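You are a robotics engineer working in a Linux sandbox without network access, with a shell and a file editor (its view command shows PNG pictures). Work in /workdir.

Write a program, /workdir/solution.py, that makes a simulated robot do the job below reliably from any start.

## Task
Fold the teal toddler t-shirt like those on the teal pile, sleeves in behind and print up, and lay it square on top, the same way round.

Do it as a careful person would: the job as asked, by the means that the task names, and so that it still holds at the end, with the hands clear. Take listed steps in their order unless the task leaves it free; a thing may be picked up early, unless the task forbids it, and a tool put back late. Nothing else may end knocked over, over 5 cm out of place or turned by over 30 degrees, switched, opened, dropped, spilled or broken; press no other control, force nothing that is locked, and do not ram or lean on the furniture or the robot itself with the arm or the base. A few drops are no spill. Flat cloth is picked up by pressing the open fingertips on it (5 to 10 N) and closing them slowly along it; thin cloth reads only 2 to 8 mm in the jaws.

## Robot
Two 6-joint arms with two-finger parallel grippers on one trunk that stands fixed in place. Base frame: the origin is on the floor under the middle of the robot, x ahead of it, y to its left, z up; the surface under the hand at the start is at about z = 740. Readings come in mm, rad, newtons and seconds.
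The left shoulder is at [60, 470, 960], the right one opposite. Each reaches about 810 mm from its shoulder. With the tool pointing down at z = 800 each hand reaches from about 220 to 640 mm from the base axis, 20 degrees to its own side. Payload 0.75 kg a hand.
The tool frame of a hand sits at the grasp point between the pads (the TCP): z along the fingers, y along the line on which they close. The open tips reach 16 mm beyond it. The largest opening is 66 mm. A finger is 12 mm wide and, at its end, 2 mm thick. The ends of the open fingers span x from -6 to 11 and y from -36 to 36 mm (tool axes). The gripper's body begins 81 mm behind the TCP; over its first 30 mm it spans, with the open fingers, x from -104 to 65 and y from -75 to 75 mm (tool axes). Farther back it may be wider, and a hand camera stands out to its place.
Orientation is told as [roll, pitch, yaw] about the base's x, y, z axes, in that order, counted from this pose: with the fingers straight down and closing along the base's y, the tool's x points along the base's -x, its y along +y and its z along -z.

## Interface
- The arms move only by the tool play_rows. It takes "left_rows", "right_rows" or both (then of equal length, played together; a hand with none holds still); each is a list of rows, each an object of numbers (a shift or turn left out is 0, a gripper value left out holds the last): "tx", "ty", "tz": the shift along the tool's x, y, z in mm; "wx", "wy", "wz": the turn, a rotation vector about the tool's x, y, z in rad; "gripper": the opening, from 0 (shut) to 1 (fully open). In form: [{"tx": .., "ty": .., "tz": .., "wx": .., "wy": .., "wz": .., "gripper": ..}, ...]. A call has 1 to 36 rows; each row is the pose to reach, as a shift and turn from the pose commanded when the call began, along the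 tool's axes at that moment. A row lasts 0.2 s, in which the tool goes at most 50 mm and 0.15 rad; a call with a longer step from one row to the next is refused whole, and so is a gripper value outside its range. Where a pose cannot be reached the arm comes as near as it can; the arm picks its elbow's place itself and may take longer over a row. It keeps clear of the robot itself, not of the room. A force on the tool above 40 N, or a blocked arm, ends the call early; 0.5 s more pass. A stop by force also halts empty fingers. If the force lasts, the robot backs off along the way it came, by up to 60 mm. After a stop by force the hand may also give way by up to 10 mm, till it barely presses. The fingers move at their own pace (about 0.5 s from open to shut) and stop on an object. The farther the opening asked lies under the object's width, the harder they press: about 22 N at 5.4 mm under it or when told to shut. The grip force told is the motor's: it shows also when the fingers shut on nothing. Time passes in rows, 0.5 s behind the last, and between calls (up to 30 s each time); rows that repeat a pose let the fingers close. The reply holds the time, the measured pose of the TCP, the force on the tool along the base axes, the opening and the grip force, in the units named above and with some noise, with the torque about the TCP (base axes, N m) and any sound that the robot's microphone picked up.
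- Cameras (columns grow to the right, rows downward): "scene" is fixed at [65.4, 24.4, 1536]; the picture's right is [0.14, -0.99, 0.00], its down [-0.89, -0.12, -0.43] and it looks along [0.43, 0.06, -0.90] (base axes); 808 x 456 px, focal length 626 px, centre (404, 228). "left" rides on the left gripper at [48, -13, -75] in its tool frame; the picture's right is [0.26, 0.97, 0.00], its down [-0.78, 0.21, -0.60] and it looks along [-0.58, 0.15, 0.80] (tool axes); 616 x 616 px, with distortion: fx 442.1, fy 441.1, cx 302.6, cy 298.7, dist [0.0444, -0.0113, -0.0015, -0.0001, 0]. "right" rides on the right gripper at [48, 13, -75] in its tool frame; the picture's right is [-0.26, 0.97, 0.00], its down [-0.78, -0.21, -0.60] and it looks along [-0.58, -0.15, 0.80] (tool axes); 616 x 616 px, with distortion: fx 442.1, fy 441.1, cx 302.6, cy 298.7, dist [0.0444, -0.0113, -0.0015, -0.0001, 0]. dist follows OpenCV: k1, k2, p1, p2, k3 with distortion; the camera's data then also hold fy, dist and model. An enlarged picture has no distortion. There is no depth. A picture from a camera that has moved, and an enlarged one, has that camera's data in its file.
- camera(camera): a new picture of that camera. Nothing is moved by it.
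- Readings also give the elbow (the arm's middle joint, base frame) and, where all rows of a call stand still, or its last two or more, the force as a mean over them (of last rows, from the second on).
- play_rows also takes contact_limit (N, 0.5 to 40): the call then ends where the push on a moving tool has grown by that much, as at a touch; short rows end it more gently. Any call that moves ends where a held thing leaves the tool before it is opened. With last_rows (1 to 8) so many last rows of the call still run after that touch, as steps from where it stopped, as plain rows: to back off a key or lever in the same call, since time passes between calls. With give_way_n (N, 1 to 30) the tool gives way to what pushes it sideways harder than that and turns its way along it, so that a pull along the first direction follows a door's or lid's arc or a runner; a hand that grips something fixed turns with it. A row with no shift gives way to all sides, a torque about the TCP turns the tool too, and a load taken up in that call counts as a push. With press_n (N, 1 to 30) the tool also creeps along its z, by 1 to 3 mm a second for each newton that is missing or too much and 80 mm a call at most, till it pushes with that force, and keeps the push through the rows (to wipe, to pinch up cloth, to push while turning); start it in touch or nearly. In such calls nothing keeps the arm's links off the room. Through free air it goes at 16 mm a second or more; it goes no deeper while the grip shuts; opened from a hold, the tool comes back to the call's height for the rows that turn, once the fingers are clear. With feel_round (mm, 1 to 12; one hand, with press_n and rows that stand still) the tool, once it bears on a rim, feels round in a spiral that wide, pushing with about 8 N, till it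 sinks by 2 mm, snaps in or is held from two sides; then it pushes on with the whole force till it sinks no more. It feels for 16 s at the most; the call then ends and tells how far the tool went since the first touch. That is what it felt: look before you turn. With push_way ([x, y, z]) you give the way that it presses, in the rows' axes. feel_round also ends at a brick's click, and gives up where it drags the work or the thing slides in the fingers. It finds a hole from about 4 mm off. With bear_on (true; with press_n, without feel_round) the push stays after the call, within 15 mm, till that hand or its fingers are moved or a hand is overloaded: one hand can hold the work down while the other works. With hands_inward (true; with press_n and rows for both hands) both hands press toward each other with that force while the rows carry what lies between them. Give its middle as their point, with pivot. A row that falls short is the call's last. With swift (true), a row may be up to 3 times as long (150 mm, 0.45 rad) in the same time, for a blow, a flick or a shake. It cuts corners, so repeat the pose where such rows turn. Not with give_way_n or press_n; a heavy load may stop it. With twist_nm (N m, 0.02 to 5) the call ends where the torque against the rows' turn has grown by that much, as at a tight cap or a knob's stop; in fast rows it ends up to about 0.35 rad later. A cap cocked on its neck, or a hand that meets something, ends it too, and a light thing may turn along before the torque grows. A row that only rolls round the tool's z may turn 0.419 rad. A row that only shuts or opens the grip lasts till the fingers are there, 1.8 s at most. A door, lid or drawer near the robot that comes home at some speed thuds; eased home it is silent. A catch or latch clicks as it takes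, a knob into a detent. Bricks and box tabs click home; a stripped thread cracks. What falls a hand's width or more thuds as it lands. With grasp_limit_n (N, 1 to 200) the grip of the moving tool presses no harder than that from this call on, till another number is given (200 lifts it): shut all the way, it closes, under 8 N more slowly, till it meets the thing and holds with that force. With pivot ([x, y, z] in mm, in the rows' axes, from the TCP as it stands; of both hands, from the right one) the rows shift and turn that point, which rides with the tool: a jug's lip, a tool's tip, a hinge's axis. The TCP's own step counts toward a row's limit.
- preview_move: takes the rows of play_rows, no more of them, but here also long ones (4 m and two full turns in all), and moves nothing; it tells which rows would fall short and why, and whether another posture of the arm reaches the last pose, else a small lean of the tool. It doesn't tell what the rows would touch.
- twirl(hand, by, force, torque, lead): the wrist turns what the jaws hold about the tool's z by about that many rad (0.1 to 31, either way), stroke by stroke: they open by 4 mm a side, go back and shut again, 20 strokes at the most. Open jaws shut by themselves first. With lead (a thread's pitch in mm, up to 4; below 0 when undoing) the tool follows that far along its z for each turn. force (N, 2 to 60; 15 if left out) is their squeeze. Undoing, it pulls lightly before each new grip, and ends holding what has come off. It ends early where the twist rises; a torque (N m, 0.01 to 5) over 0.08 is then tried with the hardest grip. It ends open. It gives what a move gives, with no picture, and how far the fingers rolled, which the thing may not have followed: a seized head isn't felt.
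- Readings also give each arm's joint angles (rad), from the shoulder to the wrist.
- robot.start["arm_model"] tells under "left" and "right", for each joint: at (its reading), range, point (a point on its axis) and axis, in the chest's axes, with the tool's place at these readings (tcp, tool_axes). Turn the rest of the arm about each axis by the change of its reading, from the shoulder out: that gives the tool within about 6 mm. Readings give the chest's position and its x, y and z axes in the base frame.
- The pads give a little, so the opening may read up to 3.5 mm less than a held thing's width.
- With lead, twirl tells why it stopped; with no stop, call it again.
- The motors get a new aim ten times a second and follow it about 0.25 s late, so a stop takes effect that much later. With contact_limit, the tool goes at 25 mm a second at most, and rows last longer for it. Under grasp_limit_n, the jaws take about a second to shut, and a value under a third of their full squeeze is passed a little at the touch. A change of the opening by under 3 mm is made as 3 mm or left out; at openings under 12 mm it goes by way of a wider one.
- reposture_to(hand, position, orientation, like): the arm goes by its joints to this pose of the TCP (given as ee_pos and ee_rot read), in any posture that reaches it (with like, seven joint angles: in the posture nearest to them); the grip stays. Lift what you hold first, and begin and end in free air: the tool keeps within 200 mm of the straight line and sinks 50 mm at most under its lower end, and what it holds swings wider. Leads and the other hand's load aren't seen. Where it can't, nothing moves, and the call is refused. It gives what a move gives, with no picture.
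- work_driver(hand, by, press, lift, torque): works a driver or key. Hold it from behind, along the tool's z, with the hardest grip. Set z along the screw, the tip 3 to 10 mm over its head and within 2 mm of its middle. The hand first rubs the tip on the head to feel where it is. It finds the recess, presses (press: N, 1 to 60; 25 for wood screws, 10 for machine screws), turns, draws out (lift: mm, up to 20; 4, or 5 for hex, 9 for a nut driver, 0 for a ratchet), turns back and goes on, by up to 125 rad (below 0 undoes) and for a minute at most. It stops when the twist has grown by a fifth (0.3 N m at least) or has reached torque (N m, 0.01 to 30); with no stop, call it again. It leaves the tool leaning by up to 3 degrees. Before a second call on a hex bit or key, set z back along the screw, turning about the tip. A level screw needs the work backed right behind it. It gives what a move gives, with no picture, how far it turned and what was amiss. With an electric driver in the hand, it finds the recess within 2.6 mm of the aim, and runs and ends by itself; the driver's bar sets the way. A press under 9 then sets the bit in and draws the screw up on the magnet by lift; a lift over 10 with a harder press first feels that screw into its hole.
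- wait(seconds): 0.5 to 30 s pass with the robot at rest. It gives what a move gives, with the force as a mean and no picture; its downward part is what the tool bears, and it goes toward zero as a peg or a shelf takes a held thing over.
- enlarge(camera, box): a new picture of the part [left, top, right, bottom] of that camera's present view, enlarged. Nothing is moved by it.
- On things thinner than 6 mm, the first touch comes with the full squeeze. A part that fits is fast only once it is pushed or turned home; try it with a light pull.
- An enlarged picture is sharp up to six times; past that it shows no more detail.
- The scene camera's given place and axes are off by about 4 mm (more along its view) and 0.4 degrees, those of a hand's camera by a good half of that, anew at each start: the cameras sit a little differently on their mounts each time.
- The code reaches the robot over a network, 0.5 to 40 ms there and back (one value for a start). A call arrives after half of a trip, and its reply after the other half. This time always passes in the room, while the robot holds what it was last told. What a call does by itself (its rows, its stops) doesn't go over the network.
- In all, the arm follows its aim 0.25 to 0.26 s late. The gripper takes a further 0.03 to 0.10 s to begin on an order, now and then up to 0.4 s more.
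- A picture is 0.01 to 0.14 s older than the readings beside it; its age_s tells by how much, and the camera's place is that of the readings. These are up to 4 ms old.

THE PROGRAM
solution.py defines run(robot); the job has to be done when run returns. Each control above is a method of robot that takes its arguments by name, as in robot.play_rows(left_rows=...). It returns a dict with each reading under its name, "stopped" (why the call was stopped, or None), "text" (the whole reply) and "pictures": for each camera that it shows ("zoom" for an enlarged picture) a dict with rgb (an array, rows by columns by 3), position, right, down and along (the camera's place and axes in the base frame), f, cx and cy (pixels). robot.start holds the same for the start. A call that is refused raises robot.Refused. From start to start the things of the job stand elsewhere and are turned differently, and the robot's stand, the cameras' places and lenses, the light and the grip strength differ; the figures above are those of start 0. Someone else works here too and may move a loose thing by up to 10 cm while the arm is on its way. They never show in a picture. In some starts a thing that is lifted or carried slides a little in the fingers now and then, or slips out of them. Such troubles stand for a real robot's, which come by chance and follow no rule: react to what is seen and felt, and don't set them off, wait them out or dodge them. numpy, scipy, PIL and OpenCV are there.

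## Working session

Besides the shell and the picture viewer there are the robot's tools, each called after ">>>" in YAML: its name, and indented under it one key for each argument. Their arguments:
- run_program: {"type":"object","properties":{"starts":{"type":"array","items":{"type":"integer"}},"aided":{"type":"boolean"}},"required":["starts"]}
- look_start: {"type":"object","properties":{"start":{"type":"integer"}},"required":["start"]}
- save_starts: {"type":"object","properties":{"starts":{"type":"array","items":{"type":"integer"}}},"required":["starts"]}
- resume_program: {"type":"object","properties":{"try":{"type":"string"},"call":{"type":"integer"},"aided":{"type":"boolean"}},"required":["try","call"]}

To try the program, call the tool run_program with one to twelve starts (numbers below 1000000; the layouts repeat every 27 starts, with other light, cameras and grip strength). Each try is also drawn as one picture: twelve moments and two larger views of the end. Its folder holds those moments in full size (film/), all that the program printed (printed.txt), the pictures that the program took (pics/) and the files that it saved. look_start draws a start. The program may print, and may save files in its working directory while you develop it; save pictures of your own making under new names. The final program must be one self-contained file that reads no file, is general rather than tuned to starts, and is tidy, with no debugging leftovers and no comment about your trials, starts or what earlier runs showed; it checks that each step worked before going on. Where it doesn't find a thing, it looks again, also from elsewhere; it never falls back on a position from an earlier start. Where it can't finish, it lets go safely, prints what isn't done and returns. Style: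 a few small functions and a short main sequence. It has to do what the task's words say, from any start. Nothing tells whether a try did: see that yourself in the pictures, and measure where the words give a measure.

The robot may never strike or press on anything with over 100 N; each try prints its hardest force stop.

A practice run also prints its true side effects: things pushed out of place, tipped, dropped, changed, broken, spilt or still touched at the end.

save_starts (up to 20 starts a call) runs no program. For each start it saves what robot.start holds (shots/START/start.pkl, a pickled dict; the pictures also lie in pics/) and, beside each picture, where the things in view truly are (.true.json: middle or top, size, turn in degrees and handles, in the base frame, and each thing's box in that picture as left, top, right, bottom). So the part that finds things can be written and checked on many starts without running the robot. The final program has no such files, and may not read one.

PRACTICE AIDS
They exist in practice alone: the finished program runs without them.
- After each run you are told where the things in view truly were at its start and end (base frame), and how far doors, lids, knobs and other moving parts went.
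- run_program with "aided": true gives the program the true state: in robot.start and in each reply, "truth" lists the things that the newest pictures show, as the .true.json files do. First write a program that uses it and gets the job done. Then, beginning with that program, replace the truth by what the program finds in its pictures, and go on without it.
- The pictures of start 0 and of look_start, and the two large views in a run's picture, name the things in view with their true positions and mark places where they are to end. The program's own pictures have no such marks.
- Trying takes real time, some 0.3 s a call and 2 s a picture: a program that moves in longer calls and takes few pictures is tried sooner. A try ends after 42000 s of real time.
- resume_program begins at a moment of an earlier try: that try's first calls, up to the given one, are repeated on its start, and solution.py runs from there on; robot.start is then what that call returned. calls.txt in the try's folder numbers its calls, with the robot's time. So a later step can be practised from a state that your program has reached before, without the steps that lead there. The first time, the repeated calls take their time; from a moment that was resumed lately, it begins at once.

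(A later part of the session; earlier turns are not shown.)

```bash
cd /workdir && cat src/main.py
```

```text
"""Fold the teal t-shirt and lay it square on the teal pile.

The shirt lies on its front. Each side is folded in by its hem corner and its
sleeve, the shoulders are laid on the hem, and the bundle is turned round on the
table. It takes two hands to carry and only one reaches the pile, so the pile is
slid over, the shirt is drawn onto it, and the pile is slid back.

Lengths are in mm and angles in degrees. On a garment, u points from the hem to
the collar and v to the left of that.
"""
from collections import namedtuple
from contextlib import suppress

import cv2
import numpy as np
from scipy.optimize import least_squares
from scipy.spatial.transform import Rotation

TABLE = 740.0
UP = np.array([0.0, 0.0, 1.0])
SIDE = {"left": 1, "right": -1}


class Trouble(Exception):
    """A step did not go as it should."""


# ---------------------------------------------------------------- geometry

def heading(yaw):
    return np.array([np.cos(np.radians(yaw)), np.sin(np.radians(yaw)), 0.0])


def bearing(direction):
    return np.degrees(np.arctan2(direction[1], direction[0]))


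def wrap(angle):
    return (angle + 180) % 360 - 180


def blend(a, b, share):
    return a + share * (b - a)


class Frame:
    """A place and a direction on the table."""

    def __init__(self, place, yaw):
        self.place, self.yaw = np.array(place[:2], float), float(yaw)

    def axis(self, angle=0):
        return heading(self.yaw + angle)

    def at(self, u, v, height=0):
        return np.append(self.place, TABLE + height) + u * self.axis() + v * self.axis(90)

    def moved(self, u, v, turn=0):
        return Frame(self.at(u, v), wrap(self.yaw + turn))

    def local(self, points):
        return (np.asarray(points)[..., :2] - self.place) @ np.array([self.axis(), self.axis(90)])[:, :2].T

    def toward(self, other, share):
        return Frame(blend(self.place, other.place, share), self.yaw + share * wrap(other.yaw - self.yaw))

    def close_to(self, other, distance, angle):
        return np.linalg.norm(self.place - other.place) < distance and abs(wrap(self.yaw - other.yaw)) < angle


# ---------------------------------------------------------------- shapes

Shape = namedtuple("Shape", "name outline heights stretch printed", defaults=(False,))
Found = namedtuple("Found", "shape frame scale agreement rim")
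Rim = namedtuple("Rim", "points normals")

PILE_HEIGHT = 41
HEM, NECK = -287, 98
OPEN_SIDE = [(HEM, 150), (-54, 150), (-70, 188), (10, 238), (21, 229), (68, 142)]
CORNER_IN = [(HEM + 6, 76), (-140, 97), (-72, 117), (-84, 153), (-22, 216), (-10, 214), (54, 139)]
SIDE_IN = [(HEM + 6, 76), (-190, 90), (88, 89)]
COLLAR = [(101, 62), (112, 50), (102, 32), (NECK, 12)]


def garment(left, right):
    return np.array(left + COLLAR + [(u, -v) for u, v in reversed(right + COLLAR)], float)


def rectangle(u, v, corner):
    quarter = np.array([(u - corner, v), (u, v - corner)], float)
    return np.vstack([quarter, quarter[::-1] * (1, -1), -quarter, quarter[::-1] * (-1, 1)])


def middle_of(shape, frame):
    return frame.at(*(shape.outline.max(0) + shape.outline.min(0)) / 2)


def size_of(shape):
    return np.ptp(shape.outline, axis=0).max()


FLAT = Shape("open shirt", garment(OPEN_SIDE, OPEN_SIDE), (2, 3), (0.01, 0.01))
NARROWING = [Shape("half-folded shirt", garment(*sides), (2, 4), (0.01, 0.01))
             for sides in [(CORNER_IN, OPEN_SIDE), (SIDE_IN, OPEN_SIDE), (SIDE_IN, CORNER_IN)]]
STRIP = Shape("shirt with both sleeves in", garment(SIDE_IN, SIDE_IN), (3, 6), (0.03, 0.08))
BUNDLE = Shape("folded shirt", garment(*[[(-92, 90), SIDE_IN[-1]]] * 2), (4, 12), (0.08, 0.08), printed=True)
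PILE = Shape("pile", rectangle(93, 86, 10), (8, 34), (0.03, 0.03), printed=True)
FULL_PILE = Shape("pile with the shirt on it", rectangle(99, 92, 8), (8, 48), (0.05, 0.05), printed=True)


# ---------------------------------------------------------------- seeing

def project(picture, points):
    offset = points - picture["position"]
    depth = np.maximum(offset @ picture["along"], 1e-3)
    x, y = offset @ picture["right"] / depth, offset @ picture["down"] / depth
    k1, k2, p1, p2, k3 = picture.get("dist", np.zeros(5))
    r = np.minimum(x * x + y * y, 2.5)
    radial = 1 + k1 * r + k2 * r ** 2 + k3 * r ** 3
    x, y = x * radial + 2 * p1 * x * y + p2 * (r + 2 * x * x), y * radial + p1 * (r + 2 * y * y) + 2 * p2 * x * y
    return picture["cx"] + picture["f"] * x, picture["cy"] + picture.get("fy", picture["f"]) * y


class Plan:
    """A picture laid flat around a place: where it shows cloth, bare table and anything light."""

    def __init__(self, picture, place, radius, heights, step):
        self.camera, self.heights, self.step = np.array(picture["position"]), heights, step
        span = np.arange(-radius, radius + step, step)
        self.grid = np.stack(np.meshgrid(place[0] + span, place[1] + span, TABLE + np.mean(heights),
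                                         indexing="ij"), -1)[:, :, 0]
        column, row = (np.clip(c - 0.5, -9, 9999).astype(np.float32) for c in project(picture, self.grid))
        smooth = cv2.GaussianBlur(picture["rgb"].astype(np.float32), (0, 0), 1.0)
        red, green, blue = cv2.remap(smooth, column, row, cv2.INTER_LINEAR).transpose(2, 0, 1)
        teal = self.sift((green - red) / (green + red + 8) > 0.10, cv2.MORPH_OPEN, 3)
        blobs = cv2.findContours(self.sift(teal, cv2.MORPH_CLOSE, 6), cv2.RETR_EXTERNAL, cv2.CHAIN_APPROX_NONE)[0]
        self.cloth = cv2.drawContours(np.zeros(teal.shape, np.uint8), blobs, -1, 1, -1) > 0
        self.light = (teal == 0) & (red > (np.median(green[teal > 0]) if teal.any() else 255))
        wood = ((red - blue) / (red + blue + 8) > 0.13) & (red > 0.4 * np.percentile(smooth[..., 0], 90))
        self.bare = self.sift(wood & (self.sift(self.cloth, cv2.MORPH_CLOSE, 30) == 0), cv2.MORPH_OPEN, 3) > 0

    def sift(self, mask, operation, size):
        width = int(size / self.step / 2 + 0.5) * 2 + 1
        return cv2.morphologyEx(mask.astype(np.uint8), operation, np.ones((width, width), np.uint8))

    def rim(self):
        """Where cloth borders on bare table. The camera sees the foot of near edges and the top of far ones."""
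        cloth = self.cloth.astype(np.uint8)
        cells = np.argwhere(cloth > cv2.erode(cloth, cv2.getStructuringElement(cv2.MORPH_CROSS, (3, 3))))
        slope = np.stack(np.gradient(cv2.GaussianBlur(cloth.astype(np.float32), (0, 0), 3 / self.step)), -1)
        normals = -slope[tuple(cells.T)]
        normals /= np.linalg.norm(normals, axis=1, keepdims=True) + 1e-9
        beyond = np.rint(cells + normals * np.array([5, 10])[:, None, None] / self.step).astype(int)
        real = self.bare[tuple(np.clip(beyond, 0, len(cloth) - 1).T)].any(1)
        points, normals = self.grid[tuple(cells[real].T)], normals[real]
        near = ((points - self.camera)[:, :2] * normals).sum(1) < 0
        return Rim(self.raised(points, np.where(near, *self.heights)) + normals * self.step / 2, normals)

    def raised(self, points, height):
        """Where things that show at these points of the plan are, if they lie at this height."""
        rays = points - self.camera
        return (self.camera + rays * ((TABLE + height - self.camera[2]) / rays[:, 2])[:, None])[:, :2]

    def motif(self, frame):
        """The (u, v) of the print on a folded shirt that lies in this frame."""
        points = frame.local(self.raised(self.grid[self.light], self.heights[1] + 8))
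        return points[(abs(points) < 65).all(1)]

    def right_way_round(self, shape, frame):
        """Of the four ways in which a square shape fits, the one that has the print away from the collar."""
        middle = Frame(middle_of(shape, frame), frame.yaw)
        motif = self.motif(middle)
        turn = 90 * round(bearing((8, 0) - motif.mean(0)) / 90) if len(motif) else 0
        return middle.moved(0, 0, turn).moved(*middle.local(frame.place))

    def search(self, outline, yaws, place, reach):
        """The frame in which the outline best parts cloth from table."""
        votes = (self.cloth.astype(np.float32) - self.bare)[::2, ::2]
        grid, step = self.grid[::2, ::2, :2], 2 * self.step
        allowed = np.linalg.norm(grid - place, axis=-1) < reach
        middle = (outline.max(0) + outline.min(0)) / 2
        half = int(np.linalg.norm(outline - middle, axis=1).max() / step) + 8
        best = None
        for yaw in yaws:
            corners = Frame((0, 0), -yaw).local(outline - middle)[:, ::-1] / step + half
            inside = cv2.fillPoly(np.zeros((2 * half + 1,) * 2, np.float32), [np.rint(corners).astype(np.int32)], 1)
            stencil = cv2.dilate(inside, np.ones((11, 11))) * -1 + inside * 2
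            score = np.where(allowed, cv2.filter2D(votes, -1, stencil, borderType=cv2.BORDER_CONSTANT), -np.inf)
            cell = np.unravel_index(score.argmax(), score.shape)
            if best is None or score[cell] > best[0]:
                best = score[cell], Frame(Frame(grid[cell], yaw).at(*-middle), yaw)
        return best[1]

    def match(self, frame, outline):
        """The shares of a band along the outline that are seen, and that show cloth within and table without."""
        cells, cloth, bare = self.grid[::3, ::3].reshape(-1, 3), self.cloth[::3, ::3].ravel(), self.bare[::3, ::3].ravel()
        outside = np.min([off_outline(frame.local(self.raised(cells, height)), outline) for height in self.heights], 0)
        band = (abs(outside) > 12) & (abs(outside) < 28)
        seen = band & (cloth | bare)
        return seen.sum() / band.sum(), (seen & (cloth == (outside < 0))).sum() / (seen.sum() + 1)


def off_outline(points, outline):
    """How far each point lies outside the outline."""
    sides = np.roll(outline, -1, 0) - outline
    offsets = points[:, None] - outline
    offsets -= np.clip((offsets * sides).sum(-1) / (sides * sides).sum(-1), 0, 1)[..., None] * sides
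    nearest = np.linalg.norm(offsets, axis=-1).argmin(1)
    offsets, sides = offsets[np.arange(len(points)), nearest], sides[nearest]
    return np.linalg.norm(offsets, axis=1) * np.sign(sides[:, 0] * offsets[:, 1] - sides[:, 1] * offsets[:, 0])


def fit(points, shape, rough):
    """The frame and the stretch with which the shape's outline runs through the points."""
    def cost(guess):
        misfit = off_outline(Frame(guess, guess[2]).local(points), shape.outline * guess[3:])
        return np.r_[np.arcsinh(misfit / 2), 4 * (guess[3:] - 1) / shape.stretch, (guess[:2] - rough.place) / 20]

    best = least_squares(cost, [*rough.place, rough.yaw, 1, 1], x_scale=[1, 1, 0.3, 0.005, 0.005]).x
    return Frame(best, best[2]), best[3:]


def find(picture, shape, expected, reach=130, turn=32):
    """The shape near where it is expected, or None."""
    middle = middle_of(shape, expected)[:2]
    plan = Plan(picture, middle, reach + 0.75 * size_of(shape), shape.heights, 2)
    rough = plan.search(shape.outline, expected.yaw + np.arange(-turn, turn + 1, 4), middle, reach)
    if shape is BUNDLE:
        rough = plan.right_way_round(shape, rough)
    rim = plan.rim()
    points = rim.points[abs(off_outline(rough.local(rim.points), shape.outline)) < 25]
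    if len(points) < 90:
        return None
    frame, scale = fit(points, shape, rough)
    seen, agreement = plan.match(frame, shape.outline * scale)
    if seen < 0.28 or agreement < 0.87 or shape.printed and len(plan.motif(frame)) < 150:
        return None
    if np.linalg.norm(middle_of(shape, frame)[:2] - middle) > reach + 20:
        return None
    return Found(shape, frame, scale, agreement, rim)


def edge_offset(rim, point, outward, half_span):
    """How far beyond the point the cloth's edge with this outward direction runs, or None if it isn't seen."""
    along, across = Frame(point, bearing(outward)).local(rim.points).T
    fits = (rim.normals @ outward[:2] > 0.75) & (abs(across) < half_span) & (abs(along) < 38)
    return np.median(along[fits]) if fits.sum() >= 6 else None


# ---------------------------------------------------------------- moving

Way = namedtuple("Way", "tip axes opening step", defaults=(None, None, None, 45))

SHOULDER = {hand: np.array([60.0, 470.0 * side, 960.0]) for hand, side in SIDE.items()}
STRAIGHT_DOWN = np.diag([-1.0, 1.0, -1.0])
TCP_TO_TIP, WRIST_TO_TIP = 16, 216
FULL_OPENING = 66
MOST_ROWS, MOST_TURN = 36, 0.14


def lean(axes, toward, angle):
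    """Lean the hand's body toward a level direction."""
    hinge = np.cross(UP, toward)
    return Rotation.from_rotvec(hinge / np.linalg.norm(hinge) * np.radians(angle)).as_matrix() @ axes


def downward(yaw, forward=0):
    """Fingers down and camera facing along yaw, with the body leaning that way."""
    return lean(Rotation.from_euler("z", yaw, degrees=True).as_matrix() @ STRAIGHT_DOWN, heading(yaw), forward)


def reach_of(hand, point):
    return np.linalg.norm((point - SHOULDER[hand])[:2])


def within_reach(hand, tip, axes):
    """The same axes, leaning toward the shoulder as far as the arm needs to get there."""
    for angle in np.arange(0, 50, 0.5):
        leaning = lean(axes, SHOULDER[hand] - tip, angle)
        wrist = tip - WRIST_TO_TIP * leaning[:, 2] - SHOULDER[hand]
        if np.hypot(np.hypot(*wrist[:2]) - 302, wrist[2] - 46) < 294 or np.hypot(*wrist[:2]) < 302:
            break
    return leaning


def between(a, b, share):
    turn = Rotation.from_matrix(a.axes.T @ b.axes).as_rotvec()
    return Way(blend(a.tip, b.tip, share), a.axes @ Rotation.from_rotvec(share * turn).as_matrix(),
               blend(a.opening, b.opening, share))


def row_count(a, b):
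    turn = Rotation.from_matrix(a.axes.T @ b.axes).magnitude()
    return int(np.ceil(max(np.linalg.norm(b.tip - a.tip) / b.step, turn / MOST_TURN, 1)))


def row(start, way):
    shift = (way.tip - start.tip - TCP_TO_TIP * (way.axes - start.axes)[:, 2]) @ start.axes
    turn = Rotation.from_matrix(start.axes.T @ way.axes).as_rotvec()
    numbers = [*shift, *turn, np.clip(way.opening / FULL_OPENING, 0, 1)]
    return dict(zip(["tx", "ty", "tz", "wx", "wy", "wz", "gripper"], map(float, numbers)))


class Arms:
    """Both arms, each steered by the middle of its fingertips."""

    def __init__(self, robot):
        self.robot, self.reading = robot, robot.start
        self.aim = {hand: self.felt(hand) for hand in SIDE}

    def felt(self, hand):
        axes = Rotation.from_euler("xyz", self.reading[hand + "_ee_rot"]).as_matrix() @ STRAIGHT_DOWN
        return Way(self.reading[hand + "_ee_pos"] + TCP_TO_TIP * axes[:, 2], axes, self.reading[hand + "_finger_gap"])

    def lag(self, hand):
        return self.aim[hand].tip - self.felt(hand).tip

    def pressing(self, hand):
        return self.reading[hand + "_contact_force"][2]

    def picture(self, camera):
        picture = self.robot.camera(camera=camera)["pictures"][camera]
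        return {name: np.asarray(value) for name, value in picture.items()}

    def move(self, paths):
        """Take the hands through their waypoints in step. What a waypoint leaves out stays as it was."""
< truncated lines 328-539 >
...(hand).opening + 18), Way(clear, step=13), Way(clear + 65 * UP)]

    with suppress(Trouble):
        arms.move({hand: path(hand) for hand in SIDE})
    arms.let_go()


def slide(arms, found, goal, spots):
    """Press the cloth at one spot for each hand (u, v and the hand's yaw) and take it along the table."""
    def way(hand, share, height=None, step=45):
        (u, v, yaw), frame = spots[hand], found.frame.toward(goal, share)
        offset = height * UP if height else SPREAD * frame.axis(yaw) - 0.85 * give_of(hand, frame.at(u, v)) * UP
        return Way(frame.at(u, v) + offset, downward(frame.yaw + yaw, 19), 50, step)

    travel = max(np.linalg.norm(way(hand, 1).tip - way(hand, 0).tip) for hand in spots)
    shares = np.linspace(0, 1, int(travel / 15 + abs(wrap(goal.yaw - found.frame.yaw)) / 15) + 2)[1:]
    arms.move({hand: [way(hand, 0, 90), way(hand, 0, 35, 30)] for hand in spots})
    check_unmoved(arms, found)
    arms.move({hand: [way(hand, 0, 8, 14), way(hand, 0, step=12), Way()] for hand in spots})
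    arms.move({hand: [way(hand, share) for share in shares] + [way(hand, 1, 20, 15), way(hand, 1, 90)]
               for hand in spots})
    arms.park()


def bring(arms, shape, expected, goal, grip):
    """Slide the shirt to the goal, pressing it at grip (u, v) or as near to that as each hand reaches."""
    def spot(hand, side):
        u, v = grip[0], side * grip[1]
        while u > shape.outline[0, 0] + 30 and max(reach_of(hand, frame.at(u, v)) for frame in (found.frame, goal)) > 655:
            u -= 10
        return u, v, side * 70

    for leeway in 12, 22, 26, 30:
        found = see(arms, shape, expected, size_of(shape) / 2 + 10, 40)
        if found.frame.close_to(goal, leeway, leeway / 3.5):
            return found.frame
        slide(arms, found, goal, {hand: spot(hand, side) for hand, side in SIDE.items()})
        expected = goal
    raise Trouble(f"the {shape.name} does not go where it is drawn")


# ---------------------------------------------------------------- moving the pile

def course_of(start, goal):
    """The quarter of the pile in which its goal lies, and by how much the way is off that."""
    course = bearing(start.toward(goal, 0.5).local(goal.place))
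    return 90 * round(course / 90), (course + 45) % 90 - 45


def on_the_way(start, goal, share):
    """A pushed pile follows its own sides, so it is turned toward the goal first, and its right way round last."""
    most = np.linalg.norm(goal.place - start.place) / 14
    swerve = np.clip(1.5 * course_of(start, goal)[1], -most, most)
    return start.toward(goal, share).moved(0, 0, 4 * share * (1 - share) * swerve)


def push_pile(arms, hand, start, goal, back):
    """Push the pile's foot with the open fingers, just clear of the table. They lean back by the given angle."""
    side = course_of(start, goal)[0]
    depth = 84 if side % 180 else 93

    def way(share, gap, height, step):
        pile = on_the_way(start, goal, share)
        facing = pile.moved(0, 0, side)
        axes = lean(downward(facing.yaw if side % 180 else pile.yaw), facing.axis(180), back if side else 0)
        return Way(facing.at(-depth - 6 - gap, 0, height), axes, FULL_OPENING, step)

    gap, ahead = 45 if side else 25, Way(axes=downward(0))
    arms.move({hand: [ahead, way(0, gap, 140, 45), way(0, gap, 40, 30), way(0, gap, -4, 11), Way()]})
    floor = arms.felt(hand).tip[2] - TABLE
    if floor > 16:
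        raise Trouble("the fingers have come down on the pile")
    shares = np.linspace(0, 1, int(np.linalg.norm(goal.place - start.place) / 20) + 2)
    arms.move({hand: [way(0, gap, floor + 6, 12)] + [way(share, 0, floor + 6, 22 if share else 12) for share in shares]
               + [way(1, 25, 20, 15), way(1, 30, 150, 40), ahead]})


class Pile:
    """The pile, and the place that it came from once it has been moved."""

    def __init__(self):
        self.frame, self.home, self.shape = None, None, PILE

    def spot(self, arms):
        self.frame = spot_pile(arms, self.shape, self.frame)

    def push(self, arms, goal, hand="right"):
        self.home = self.home or self.frame
        arms.park(SIDE.keys() - {hand})
        push_pile(arms, hand, self.frame, goal, 0 if self.shape is PILE else 22)
        self.frame = goal

    def make_room(self, arms, shape, frames):
        """Push the pile aside if it lies where this shape is to go."""
        sides = np.vstack(np.linspace(shape.outline, np.roll(shape.outline, 1, 0), 12))
        taken = np.array([frame.at(u, v) for frame in frames for u, v in sides])
        for least in 42, 30:
            self.spot(arms)
            room = off_outline(self.frame.local(taken), PILE.outline).min()
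            if room > least:
                break
            self.push(arms, self.frame.moved(0, room - 65))
        arms.park()

    def berth(self, point, distance):
        """The frame that the pile can be pushed to sideways so that this point lies at that distance along its u."""
        way = point - self.frame.place
        yaw = np.clip(bearing(way) - np.degrees(np.arccos(distance / np.linalg.norm(way))), -5, 15)
        return Frame(point, yaw).moved(-distance, 0)

    def fetch(self, arms, goal):
        for _ in range(3):
            self.spot(arms)
            self.push(arms, goal)
            arms.park()
            self.frame = see(arms, PILE, goal).frame
            if self.frame.close_to(goal, 30, 15):
                return
        raise Trouble("the pile has not come within reach")

    def put_back(self, arms):
        """The left hand begins, till the right one gets round the pile. Near the robot it is aimed a little wide."""
        self.spot(arms)
        y = self.frame.place[1]
        if y > -130:
            self.push(arms, on_the_way(self.frame, self.home, (y + 175) / (y - self.home.place[1])), "left")
            arms.park()
        for pushes_left in (3, 2, 1, 0):
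            self.spot(arms)
            if self.frame.close_to(self.home, 32, 18):
                return
            if pushes_left:
                self.push(arms, Frame(self.home.place + (12 * (self.home.place[0] < 345), 0), self.home.yaw))
        raise Trouble("it does not go where it is pushed")


# ---------------------------------------------------------------- the steps

Flap = namedtuple("Flap", "edge slant flank landing")

CORNER = Flap((HEM + 25, 150), 0, -25, (HEM + 27, 41))
SLEEVE = Flap((-37, 199), 40, 30, (1, -19))
ARC = [(0, 12), (0.1, 25), (0.28, 37), (0.5, 42), (0.72, 38), (0.9, 26), (1, 15)]

SHOULDER_SPLAY = 42
LIFT = [(0, 12, 1), (-8, 55, 0.8), (-25, 115, 0.4), (-44, 150, 0)]
HEM_AFTER_LIFT, SHORT_OF_HEM = -262, -4
LAY_DOWN = [(0.25, 150), (0.4, 138), (0.55, 122), (0.8, 76), (0.94, 42), (1, 22)]

FOLD_PLACE, FOLD_TO_PILE = np.array([486, -12]), 155
FOLD_BITE, TIPS_TO_PRINT = 32, 94
OVER_PILE = [(165, 87), (125, 105), (90, 135), (65, 130), (40, 100), (25, 63)]


def attempt(arms, step, *arguments):
    """Every step begins by looking, so one that goes wrong can be begun again."""
    for tries_left in (2, 1, 0):
        try:
            return step(arms, *arguments)
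        except Trouble:
            if not tries_left:
                raise
            arms.let_go()


def centre(arms, pile):
    """Slide the open shirt in front of the robot, then draw it away by its shoulders, which takes out the slack."""
    shirt = see(arms, FLAT, Frame((520, 50), 0), 200, 40).frame
    near, far = Frame((min(shirt.place[0], 520), 0), 0), Frame((550, 0), 0)
    pile.make_room(arms, FLAT, [near, far])
    shirt = bring(arms, FLAT, shirt, near, (-80, 125))
    return bring(arms, FLAT, shirt, far, (15, 125))


def fold(arms, shirt, before, after, hand, flap):
    """Fold a flap in, again if need be, till the shirt has the shape that it should have after it."""
    found, reason = see(arms, before, shirt), "the fold has not stayed"
    for _ in range(4):
        try:
            fold_in(arms, found, hand, flap)
            found = see(arms, after, found.frame, otherwise=before)
        except Trouble as trouble:
            reason = trouble
            arms.let_go()
            found = see(arms, before, found.frame, otherwise=after)
        if found.shape is after:
            return found.frame
    raise Trouble(reason)


def fold_in(arms, found, hand, flap):
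    """Take a flap by its edge, which may slant toward the hem, and lay it over on the shirt's back."""
    side, shirt = SIDE[hand], found.frame
    outward, along = shirt.axis(side * (90 + flap.slant)), shirt.axis(side * flap.slant)
    edge, marks = shirt.at(*np.multiply(flap.edge, (1, side))), square_marks(outward, flap.flank * along)
    hold = settled(found.rim, Hold(edge, outward, marks, lean(downward(bearing(along)), outward, 3), 26))
    error = pinch(arms, found, {hand: hold})[hand]
    start = hold.edge - hold.bite * outward + error
    end = shirt.at(*np.multiply(flap.landing, (1, side))) + np.clip(error, -11, 11)
    arms.move({hand: [Way(blend(start, end, share) + height * UP,
                          downward(shirt.yaw + side * flap.slant * (1 - 2 * share)), 0, 25) for share, height in ARC]})
    check_held(arms, [hand], 0.3)
    clear = end - 35 * shirt.axis(side * (90 - flap.slant)) + 15 * UP
    arms.move({hand: [Way(opening=22), Way(clear, step=15), Way(clear + 60 * UP)]})
    arms.park([hand])


def shoulder_hold(found, hand):
    """A hold on the slant across a shoulder corner, which takes the folded-in sleeve too."""
    side, strip = SIDE[hand], found.frame
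    edge = strip.at(*found.scale * SIDE_IN[-1] * (1, side) - (4, 0))
    outward, aside = strip.axis(side * SHOULDER_SPLAY), strip.axis(side * 90)
    marks = Mark(-11 * strip.axis(), aside, 12), Mark(11 * strip.axis() - 14 * aside, strip.axis(side * 22), 11)
    return Hold(edge, outward, marks, lean(facing_out(hand, edge, strip, SHOULDER_SPLAY), outward, 7), 33)


def middle_of_hem(picture, expected):
    rim = Plan(picture, expected.place, 160, STRIP.heights, 2).rim()
    u = -(edge_offset(rim, expected.at(0, 0), expected.axis(180), 50) or 0)
    left, right = (edge_offset(rim, expected.at(u + 30, side * 84), expected.axis(side * 90), 25) or 0 for side in (1, -1))
    return expected.at(u, (left - right) / 2)


def fold_in_half(arms, strip):
    """Lift the shoulders, see where that has drawn the hem, and lay them on it. The print is then up."""
    found = see(arms, STRIP, strip)
    grasp = take(arms, found, {hand: shoulder_hold(found, hand) for hand in SIDE}, SHOULDER_SPLAY)
    lift = [Stop(grasp.middle.moved(u, 0), height, swing) for u, height, swing in LIFT]
    carry(arms, grasp, lift)
    top = lift[-1].middle
    hem = middle_of_hem(arms.picture("scene"), top.moved(HEM_AFTER_LIFT, 0))
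    end = Frame(hem, bearing(top.place - hem[:2])).moved(SHORT_OF_HEM, 0)
    carry(arms, grasp, [Stop(top.toward(end, share), height, -share) for share, height in LAY_DOWN])
    release(arms, grasp, end)
    return end.moved(60, 0, 180)


def turn_round(arms, bundle, goal):
    """Draw the folded shirt away from the robot and turn it on the table, half of the way at a stroke."""
    for _ in range(6):
        found = see(arms, BUNDLE, bundle, 200, 44)
        (x, _), yaw = found.frame.place, found.frame.yaw
        turn = (goal.yaw - yaw + 270) % 360 - 270
        if abs(turn) < 20:
            return found.frame
        share = 0 if x < 355 else 0.5 if abs(turn) > 110 else 1
        bundle = Frame(blend(found.frame.place, goal.place, max(share, 0.5)), yaw + share * turn)
        angle = 90 - share * turn / 2 - yaw
        u, v, _ = 66 * heading(angle)
        slide(arms, found, bundle, {"left": (u, v, angle - 28), "right": (-u, -v, angle - 152)})
    raise Trouble("the shirt has not turned round")


def meet_pile(arms, bundle, pile):
    """Bring the folded shirt and the pile in line, the same way round, with the pile nearer to the robot."""
    reach = FOLD_TO_PILE - BUNDLE.outline[0, 0]
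    berth = pile.berth(FOLD_PLACE, FOLD_TO_PILE)
    bundle = attempt(arms, turn_round, bundle, berth.moved(reach - 85, 0))
    bundle = attempt(arms, bring, BUNDLE, bundle, berth.moved(reach + 5, 0), (-5, 62))
    attempt(arms, pile.fetch, berth)
    if pile.frame.local(bundle.place)[0] < reach - 14:
        return attempt(arms, bring, BUNDLE, bundle, pile.frame.moved(reach + 5, 0), (-5, 62))
    return bundle


def fold_hold(found, hand):
    """A hold on the fold opposite the collar, a little way in from its corner."""
    side, bundle, back = SIDE[hand], found.frame, found.frame.axis(180)
    u, v = BUNDLE.outline[0] * found.scale
    edge = bundle.at(u, side * (v - 20))
    axes = lean(facing_out(hand, edge, bundle, 0), back, 8)
    return Hold(edge, back, square_marks(back, 20 * bundle.axis(side * 90)), axes, FOLD_BITE)


def lay_on_pile(arms, bundle, pile):
    """Draw the shirt by its fold over the pile, so high that it doesn't drag on it. Its print tells where to stop."""
    pile.frame = see(arms, PILE, pile.frame).frame
    found = see(arms, BUNDLE, bundle)
    half_length = np.ptp(BUNDLE.outline[:, 0]) * found.scale[0] / 2
    grasp = take(arms, found, {hand: fold_hold(found, hand) for hand in SIDE}, 0)
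    end, short = pile.frame.moved(FOLD_BITE - half_length, 0), OVER_PILE[-1][0]
    carry(arms, grasp, [Stop(grasp.middle, 15), Stop(grasp.middle.moved(-12, 0), 70)]
          + [Stop(end.moved(u, 0), height) for u, height in OVER_PILE])
    pile.shape = FULL_PILE
    top = print_top(arms.picture("scene"), pile.frame)
    if top is not None:
        end = end.moved(*np.clip((half_length - TIPS_TO_PRINT + short, 0) - top, -20, 20) * (0.9, 0.6))
    carry(arms, grasp, [Stop(end, PILE_HEIGHT + 18)])
    release(arms, grasp, end)


def check_square(arms, pile):
    outside = off_outline(pile.frame.local(see(arms, FULL_PILE, pile.frame).rim.points), FULL_PILE.outline)
    if np.sum((outside > 22) & (outside < 45)) > 5:
        raise Trouble("it sticks out over the pile's edge")


def fold_and_stack(arms, pile):
    arms.park()
    shirt = attempt(arms, centre, pile)
    stages, flaps = [FLAT, *NARROWING, STRIP], [(hand, flap) for hand in SIDE for flap in (CORNER, SLEEVE)]
    for before, after, (hand, flap) in zip(stages, stages[1:], flaps):
        shirt = fold(arms, shirt, before, after, hand, flap)
    shirt = attempt(arms, bring, STRIP, shirt, Frame((495, 0), 0), (-215, 60))
    shirt = attempt(arms, fold_in_half, shirt)
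    shirt = meet_pile(arms, shirt, pile)
    attempt(arms, lay_on_pile, shirt, pile)
    check_square(arms, pile)


def run(robot):
    arms, pile = Arms(robot), Pile()
    try:
        fold_and_stack(arms, pile)
    except Trouble as trouble:
        print("The shirt is not folded neatly on the pile:", trouble)
        arms.let_go()
    try:
        if pile.home:
            attempt(arms, pile.put_back)
    except Trouble as trouble:
        print("The pile is not back in its place:", trouble)
    arms.let_go()
```

```bash
cd /workdir && ls runs | tail -30 && cat dev/v1.py dev/hook.py dev/build.sh dev/p2.py && grep TROUBLE runs/037*/log.txt; python3 dev/p2.py '037*'
```

```text
035_start249
035_start250
035_start251
035_start252
035_start253
035_start254
036_start192
036_start244
036_start270
036_start272
036_start274
036_start275
036_start276
036_start277
036_start278
036_start279
036_start280
036_start282
037_start275
037_start279
037_start297
037_start298
037_start300
037_start301
037_start303
037_start304
037_start307
037_start308
037_start309
037_start310
def VARIANT(n): return {}
_push=push_pile
def push_pile(arms,hand,start,goal,back):
    _log('   push',hand,start.place.round(),round(start.yaw),'->',goal.place.round(),round(goal.yaw)); return _push(arms,hand,start,goal,back)


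# ======== dev hook
import os as _os, sys as _sys, pickle as _pickle, traceback as _tb
def _log(*a):
    with open('log.txt','a') as f: print(*a,file=f)
def _where():
    f=_sys._getframe(2); n=[]
    while f:
        c=f.f_code.co_name
        if c not in('attempt','run','_run','move','play','picture','fold_and_stack','fold','views','closely','meet_pile','take','<module>') and f.f_globals is globals() and c[0] not in '<_': n.append(c)
        f=f.f_back
    return '.'.join(n[::-1])
class _Proxy:
    def __init__(s,r): s.r=r; s.start=r.start; s.Refused=r.Refused; s.n=0; s.last=r.start; s.arms=None
    def keep(s,r,cam,name):
        pic=r['pictures'][cam]; cv2.imwrite(name+'.png',pic['rgb'][:,:,::-1])
        _pickle.dump({**{k:v for k,v in {**s.last,**r}.items() if k!='pictures'},'cam':'scene' if cam=='zoom' else cam,'pic':{k:v for k,v in pic.items() if k!='rgb'}},open(name+'.pkl','wb'))
    def camera(s,camera):
        r=s.r.camera(camera=camera); s.n+=1; w=_where(); s.keep(r,camera,'%03d_%s_%s'%(s.n,camera[0],w)); s.truth=r.get('truth',[])
        if camera=='scene': s.scene={k:np.asarray(v) for k,v in r['pictures']['scene'].items()}
        _log(f'#{s.n} pic {camera} {w}',*[f"{t['name'][:6]}:{t['centre']},{t.get('yaw')}" +(f" c={t['own_corners'][:2]} n={t['neck']}" if 'neck' in t else '') for t in s.truth if camera=='scene' or 'spot' in w])
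        return r
    def snap(s,w,cams=('scene',)):
        for cam in cams:
            r=s.r.camera(camera=cam); s.n+=1; s.keep(r,cam,'%03d_%s_snap.%s'%(s.n,cam[0],w))
            if cam=='scene': _log(f'#{s.n} snap',*[f"c={t['own_corners'][:2]} n={t['neck']}" for t in r.get('truth',[]) if 'neck' in t])
    def zoom(s,name,c,half=150,z=770):
        P=np.array([[c[0]+i*half,c[1]+j*half,z] for i in(-1,1) for j in(-1,1)]); uv=np.stack(project(s.scene,P),-1)
        lo=np.maximum(uv.min(0),0); hi=np.minimum(uv.max(0),[808,456])
        r=s.r.enlarge(camera='scene',box=[int(lo[0]),int(lo[1]),int(hi[0]),int(hi[1])]); s.n+=1; s.keep(r,'zoom',name)
    def play_rows(s,**kw):
        r=s.last=s.r.play_rows(**kw); s.n+=1; s.hands=[k[:-5] for k in kw if k.endswith('_rows')]; return r
    def __getattr__(s,k):
        def f(**kw):
            s.n+=1; r=getattr(s.r,k)(**kw); _log(f'#{s.n} {k}',r['stopped'],r['text'][:200] if k!='wait' else ''); return r
        return f
_play=Arms.play
def _logged_play(s,plan,*a,**k):
    try: _play(s,plan,*a,**k)
    finally:
        l=s.reading; w=_where()
        if not w.endswith('park') or l['stopped']:
            _log(f"#{s.robot.n} t={l['clock']:.1f} {w}",*[f"{h[0].upper()} {np.round(p.tip).astype(int)} e={np.round(s.felt(h).tip-p.tip).astype(int)} F={np.round(l[h+'_contact_force']).astype(int)} g={l[h+'_finger_gap']}/{l[h+'_gripper_force']:.0f}" for h,p in plan[-1].items()],l['stopped'] or '',' | '.join(x for x in l['text'].split('\n') if 'short' in x or 'sound' in x.lower())[:200])
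    if w.split('.')[0] in SNAP and w.endswith('pinch') and list(plan[-1].values())[0].opening==0: s.robot.snap(w,('left','right'))
Arms.play=_logged_play
SNAP=('fold_in_half','lay_on_pile'); CAMS=('scene',)
_find=find; _match=Plan.match; _q=[None]
def _logged_match(s,*a):
    r=_match(s,*a); _q[0]=np.round(r,2); return r
Plan.match=_logged_match
def find(picture,shape,expected,*a):
    _q[0]=None; f=_find(picture,shape,expected,*a)
    _log('   find',shape.name,_q[0],'exp',expected.place.round(),round(expected.yaw),'->',f and f'{f.frame.place.round()} {f.frame.yaw:.1f} size {(np.ptp(shape.outline,axis=0)*f.scale).round()}')
    return f
_edge=edge_offset
def edge_offset(*a,**k):
    r=_edge(*a,**k); _log('   edge',r if r is None else round(r,1)); return r
_init=Trouble.__init__
def _trouble(s,*a): _init(s,*a); _log('TROUBLE',_where(),*a)
Trouble.__init__=_trouble
def _after(name,where):
    f=globals()[name]
    def _g(arms,*a):
        r=f(arms,*a); arms.robot.zoom(name,where(r,*a)); return r
    globals()[name]=_g
_fold=fold
def fold(arms,shirt,before,after,*a):
    r=_fold(arms,shirt,before,after,*a)
    if after is STRIP: arms.robot.zoom('strip',r.at(-90,0),210)
    return r
_after('fold_in_half',lambda r,*a:r.place); _after('meet_pile',lambda r,*a:r.place); _after('lay_on_pile',lambda r,b,p:p.frame.place)
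_carry=carry
def carry(arms,grasp,stops):
    w=_sys._getframe(1).f_code.co_name
    k=int(np.argmax([s.height for s in stops]))+1 if w=="lay_on_pile" else 3
    if len(stops)>4 and SPLIT: _carry(arms,grasp,stops[:k]); arms.robot.snap(w+".mid"); stops=stops[k:]
    _carry(arms,grasp,stops)
    if stops[-1].height<60: arms.robot.snap(w+'.end')
SPLIT=True
_top=print_top
def print_top(*a):
    r=_top(*a); _log('   top',r if r is None else r.round()); return r
_motif=Plan.motif
def _logged_motif(s,*a):
    r=_motif(s,*a); _log('   motif',len(r)); return r
Plan.motif=_logged_motif
_run=run
def run(robot):
    n=int(_os.getcwd().split('start')[-1].split('_')[0]); globals()['RUN']=int(_os.path.basename(_os.getcwd()).split('_')[0]); globals().update(VARIANT(n)); _log('variant',VARIANT(n))
    try: _run(_Proxy(robot))
    except Exception: _log(_tb.format_exc()[-900:])
#!/bin/bash
# build.sh [variant file]: with an argument, a dev build
cd /workdir
cp src/main.py dev/clean.py
if [ -n "$1" ]; then cat dev/clean.py dev/hook.py $1 > solution.py; else cp dev/clean.py solution.py; fi
python3 -m py_compile solution.py && wc -l dev/clean.py
import sys,glob,os,pickle,numpy as np
for d in sorted(glob.glob(f'/workdir/runs/{sys.argv[1]}'),key=lambda s:int(s.split('start')[-1])):
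    print(d[-3:]); last=None
    for f in sorted(glob.glob(d+'/[0-9]*.pkl')):
        if not any(k in f for k in('lay_on','put_back','check_sq','fetch')): continue
        r=pickle.load(open(f,'rb')); ps=sorted([x for x in r.get('truth',[]) if 'folded' in x['name']],key=lambda x:-x['centre'][2])
        s=' '.join(f"{np.array(p['centre'],int)} {p['yaw']+90:.0f}" for p in ps)
        if s!=last and ps: print('  ',os.path.basename(f)[:34].ljust(34),s,' hands',np.round(r['left_ee_pos']).astype(int),np.round(r['right_ee_pos']).astype(int))
        last=s
runs/037_start300/log.txt:TROUBLE put_back.push.push_pile.push_pile the fingers have come down on the pile
runs/037_start300/log.txt:TROUBLE put_back.push.push_pile.push_pile the fingers have come down on the pile
runs/037_start300/log.txt:TROUBLE put_back.push.push_pile.push_pile the fingers have come down on the pile
runs/037_start303/log.txt:TROUBLE put_back.push.push_pile.push_pile the fingers have come down on the pile
runs/037_start303/log.txt:TROUBLE put_back.push.push_pile.push_pile the fingers have come down on the pile
runs/037_start303/log.txt:TROUBLE put_back.push.push_pile.push_pile the fingers have come down on the pile
275
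   119_r_fetch.spot.spot_pile.look_do [ 454 -430  770] 9 [ 459 -420  750] 6  hands [343 400 963] [ 426 -416  905]
   125_s_fetch.see.pkl                [335 -51 770] 21 [342 -57 750] 19  hands [342 401 963] [ 344 -402  962]
   143_s_snap.lay_on_pile.end.pkl     [334 -51 770] 21 [342 -57 750] 19  hands [244  -7 820] [ 300 -137  810]
   148_s_check_square.see.pkl         [342 -57 750] 19  hands [339 404 963] [ 337 -402  956]
   156_r_put_back.spot.spot_pile.look [ 364 -144  750] 19  hands [344 401 961] [ 347 -184  908]
   162_r_put_back.spot.spot_pile.look [ 467 -399  750] 9  hands [342 401 962] [ 425 -414  906]
279
   125_r_fetch.spot.spot_pile.look_do [ 474 -413  770] 17 [ 477 -398  750] 15  hands [342 401 963] [ 448 -426  906]
   131_s_fetch.see.pkl                [360 -49 770] 11 [366 -52 750] 11  hands [341 402 964] [ 342 -401  963]
   152_r_snap.lay_on_pile.pinch.pkl   [360 -49 770] 11  hands [523  52 767] [566 -74 756]
   158_s_snap.lay_on_pile.end.pkl     [359 -49 770] 11  hands [278  14 811] [ 310 -134  810]
   171_r_put_back.spot.spot_pile.look [ 399 -164  770] 12  hands [342 402 964] [ 379 -180  909]
   176_r_put_back.spot.spot_pile.look [ 446 -382  770] 14  hands [340 402 964] [ 437 -393  908]
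297
   123_r_fetch.spot.spot_pile.look_do [ 362 -347  770] -17 [ 368 -341  750] -19  hands [342 400 962] [ 336 -351  907]
   129_s_fetch.see.pkl                [347 -25 770] 7 [359 -30 750] 7  hands [341 401 962] [ 342 -401  960]
   160_s_check_square.see.pkl         [359 -30 750] 7  hands [339 400 961] [ 338 -401  961]
   168_r_put_back.spot.spot_pile.look [ 355 -150  750] -1  hands [343 404 963] [ 341 -178  909]
   173_r_put_back.spot.spot_pile.look [ 358 -311  750] -17  hands [342 404 964] [ 352 -308  897]
298
   118_r_fetch.spot.spot_pile.look_do [ 320 -409  770] -4 [ 325 -404  750] -6  hands [343 401 963] [ 303 -408  908]
   124_s_fetch.see.pkl                [312  -9 770] 4 [319 -17 750] 2  hands [341 402 964] [ 343 -401  962]
   141_s_snap.lay_on_pile.end.pkl     [312  -9 770] 4  hands [237  64 810] [248 -93 815]
   154_r_put_back.spot.spot_pile.look [ 316 -165  770] 2  hands [343 402 962] [ 294 -179  908]
   160_r_put_back.spot.spot_pile.look [ 341 -413  770] -7  hands [341 402 962] [ 315 -407  907]
300
   121_r_fetch.spot.spot_pile.look_do [ 339 -520  770] 29 [ 339 -513  750] 27  hands [343 401 962] [ 324 -546  907]
   127_s_fetch.see.pkl                [336 -21 770] -1 [338 -30 750] -2  hands [341 402 962] [ 344 -401  962]
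   159_r_put_back.spot.spot_pile.look [ 340 -167  768] -10 [340 -70 750] -2  hands [343 402 963] [ 320 -173  907]
   165_r_put_back.spot.spot_pile.look [ 336 -169  768] -8 [334 -72 750] -1  hands [341 402 962] [ 321 -172  905]
   173_r_put_back.spot.spot_pile.look [ 336 -168  768] -8 [334 -71 750] -1  hands [340 402 963] [ 316 -173  906]
301
   117_r_fetch.spot.spot_pile.look_do [ 357 -430  770] -2 [ 363 -425  750] -5  hands [341 402 962] [ 332 -418  907]
   123_s_fetch.see.pkl                [328 -22 770] 13 [335 -29 750] 10  hands [340 402 963] [ 343 -400  963]
   154_r_put_back.spot.spot_pile.look [ 339 -174  770] 8 [ 349 -162  750] 10  hands [343 400 961] [ 312 -178  907]
   160_r_put_back.spot.spot_pile.look [ 383 -425  770] -6 [ 394 -420  750] -4  hands [342 401 962] [ 335 -420  906]
303
   118_r_fetch.spot.spot_pile.look_do [ 439 -407  770] 28 [ 440 -399  750] 26  hands [343 401 962] [ 417 -420  908]
   124_s_fetch.see.pkl                [334 -50 770] 22 [340 -54 750] 21  hands [341 402 962] [ 343 -402  964]
   155_r_put_back.spot.spot_pile.look [ 355 -106  750] 21  hands [342 403 964] [ 345 -182  908]
   161_r_put_back.spot.spot_pile.look [ 360 -102  750] 19  hands [341 403 964] [ 348 -198  907]
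   169_r_put_back.spot.spot_pile.look [ 365 -100  750] 16  hands [341 403 966] [ 348 -190  908]
304
   126_r_fetch.spot.spot_pile.look_do [ 485 -396  770] 30 [ 485 -387  750] 29  hands [340 399 962] [ 464 -408  904]
   132_s_fetch.see.pkl                [338 -48 770] 20 [345 -51 750] 20  hands [338 400 962] [ 343 -402  961]
   143_r_snap.lay_on_pile.pinch.pkl   [338 -48 770] 20  hands [499  74 762] [549 -71 761]
307
   122_r_fetch.spot.spot_pile.look_do [ 440 -382  770] 16 [ 443 -372  750] 14  hands [343 400 962] [ 402 -378  906]
   128_s_fetch.see.pkl                [342 -40 770] 22 [351 -45 750] 19  hands [342 401 962] [ 343 -400  962]
   152_s_check_square.see.pkl         [342 -40 770] 22  hands [338 399 963] [ 340 -400  958]
   160_r_put_back.spot.spot_pile.look [ 378 -152  770] 22 [ 368 -104  750] 18  hands [342 400 959] [ 343 -184  909]
   165_r_put_back.spot.spot_pile.look [ 460 -391  770] 19 [ 453 -344  750] 15  hands [340 401 960] [ 402 -376  907]
308
   117_r_fetch.spot.spot_pile.look_do [ 446 -387  770] -6 [ 451 -383  750] -9  hands [344 400 964] [ 421 -382  904]
   123_s_fetch.see.pkl                [338 -49 770] 26 [347 -57 750] 22  hands [343 402 965] [ 343 -400  963]
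   145_s_check_square.see.pkl         [338 -49 770] 26  hands [339 402 964] [ 338 -402  961]
   153_r_put_back.spot.spot_pile.look [ 371 -174  770] 27  hands [342 400 962] [ 352 -185  907]
   159_r_put_back.spot.spot_pile.look [ 462 -387  770] -10  hands [341 400 962] [ 423 -380  902]
309
   118_r_fetch.spot.spot_pile.look_do [ 394 -474  770] -3 [ 399 -470  750] -5  hands [342 402 964] [ 362 -466  906]
   124_s_fetch.see.pkl                [342 -26 770] 12 [349 -32 750] 10  hands [340 403 964] [ 344 -399  963]
   147_s_check_square.see.pkl         [342 -26 770] 12  hands [340 399 966] [ 338 -400  963]
   155_r_put_back.spot.spot_pile.look [ 366 -167  770] 9  hands [341 401 963] [ 326 -181  907]
   161_r_put_back.spot.spot_pile.look [ 417 -467  770] -7  hands [340 402 963] [ 362 -466  906]
310
   119_r_fetch.spot.spot_pile.look_do [ 333 -415  770] 15 [ 336 -405  750] 13  hands [343 401 961] [ 309 -424  909]
   125_s_fetch.see.pkl                [362 -16 770] -2 [366 -23 750] -1  hands [342 402 962] [ 340 -401  964]
   132_s_fetch.see.pkl                [322 -11 770] -5 [326 -19 750] -4  hands [342 402 963] [ 345 -399  963]
   155_s_check_square.see.pkl         [322 -11 770] -5  hands [336 402 960] [ 338 -402  966]
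   163_r_put_back.spot.spot_pile.look [ 328 -167  770] -5  hands [341 401 961] [ 306 -174  908]
   168_r_put_back.spot.spot_pile.look [ 329 -416  770] 9  hands [340 401 961] [ 318 -424  906]
```

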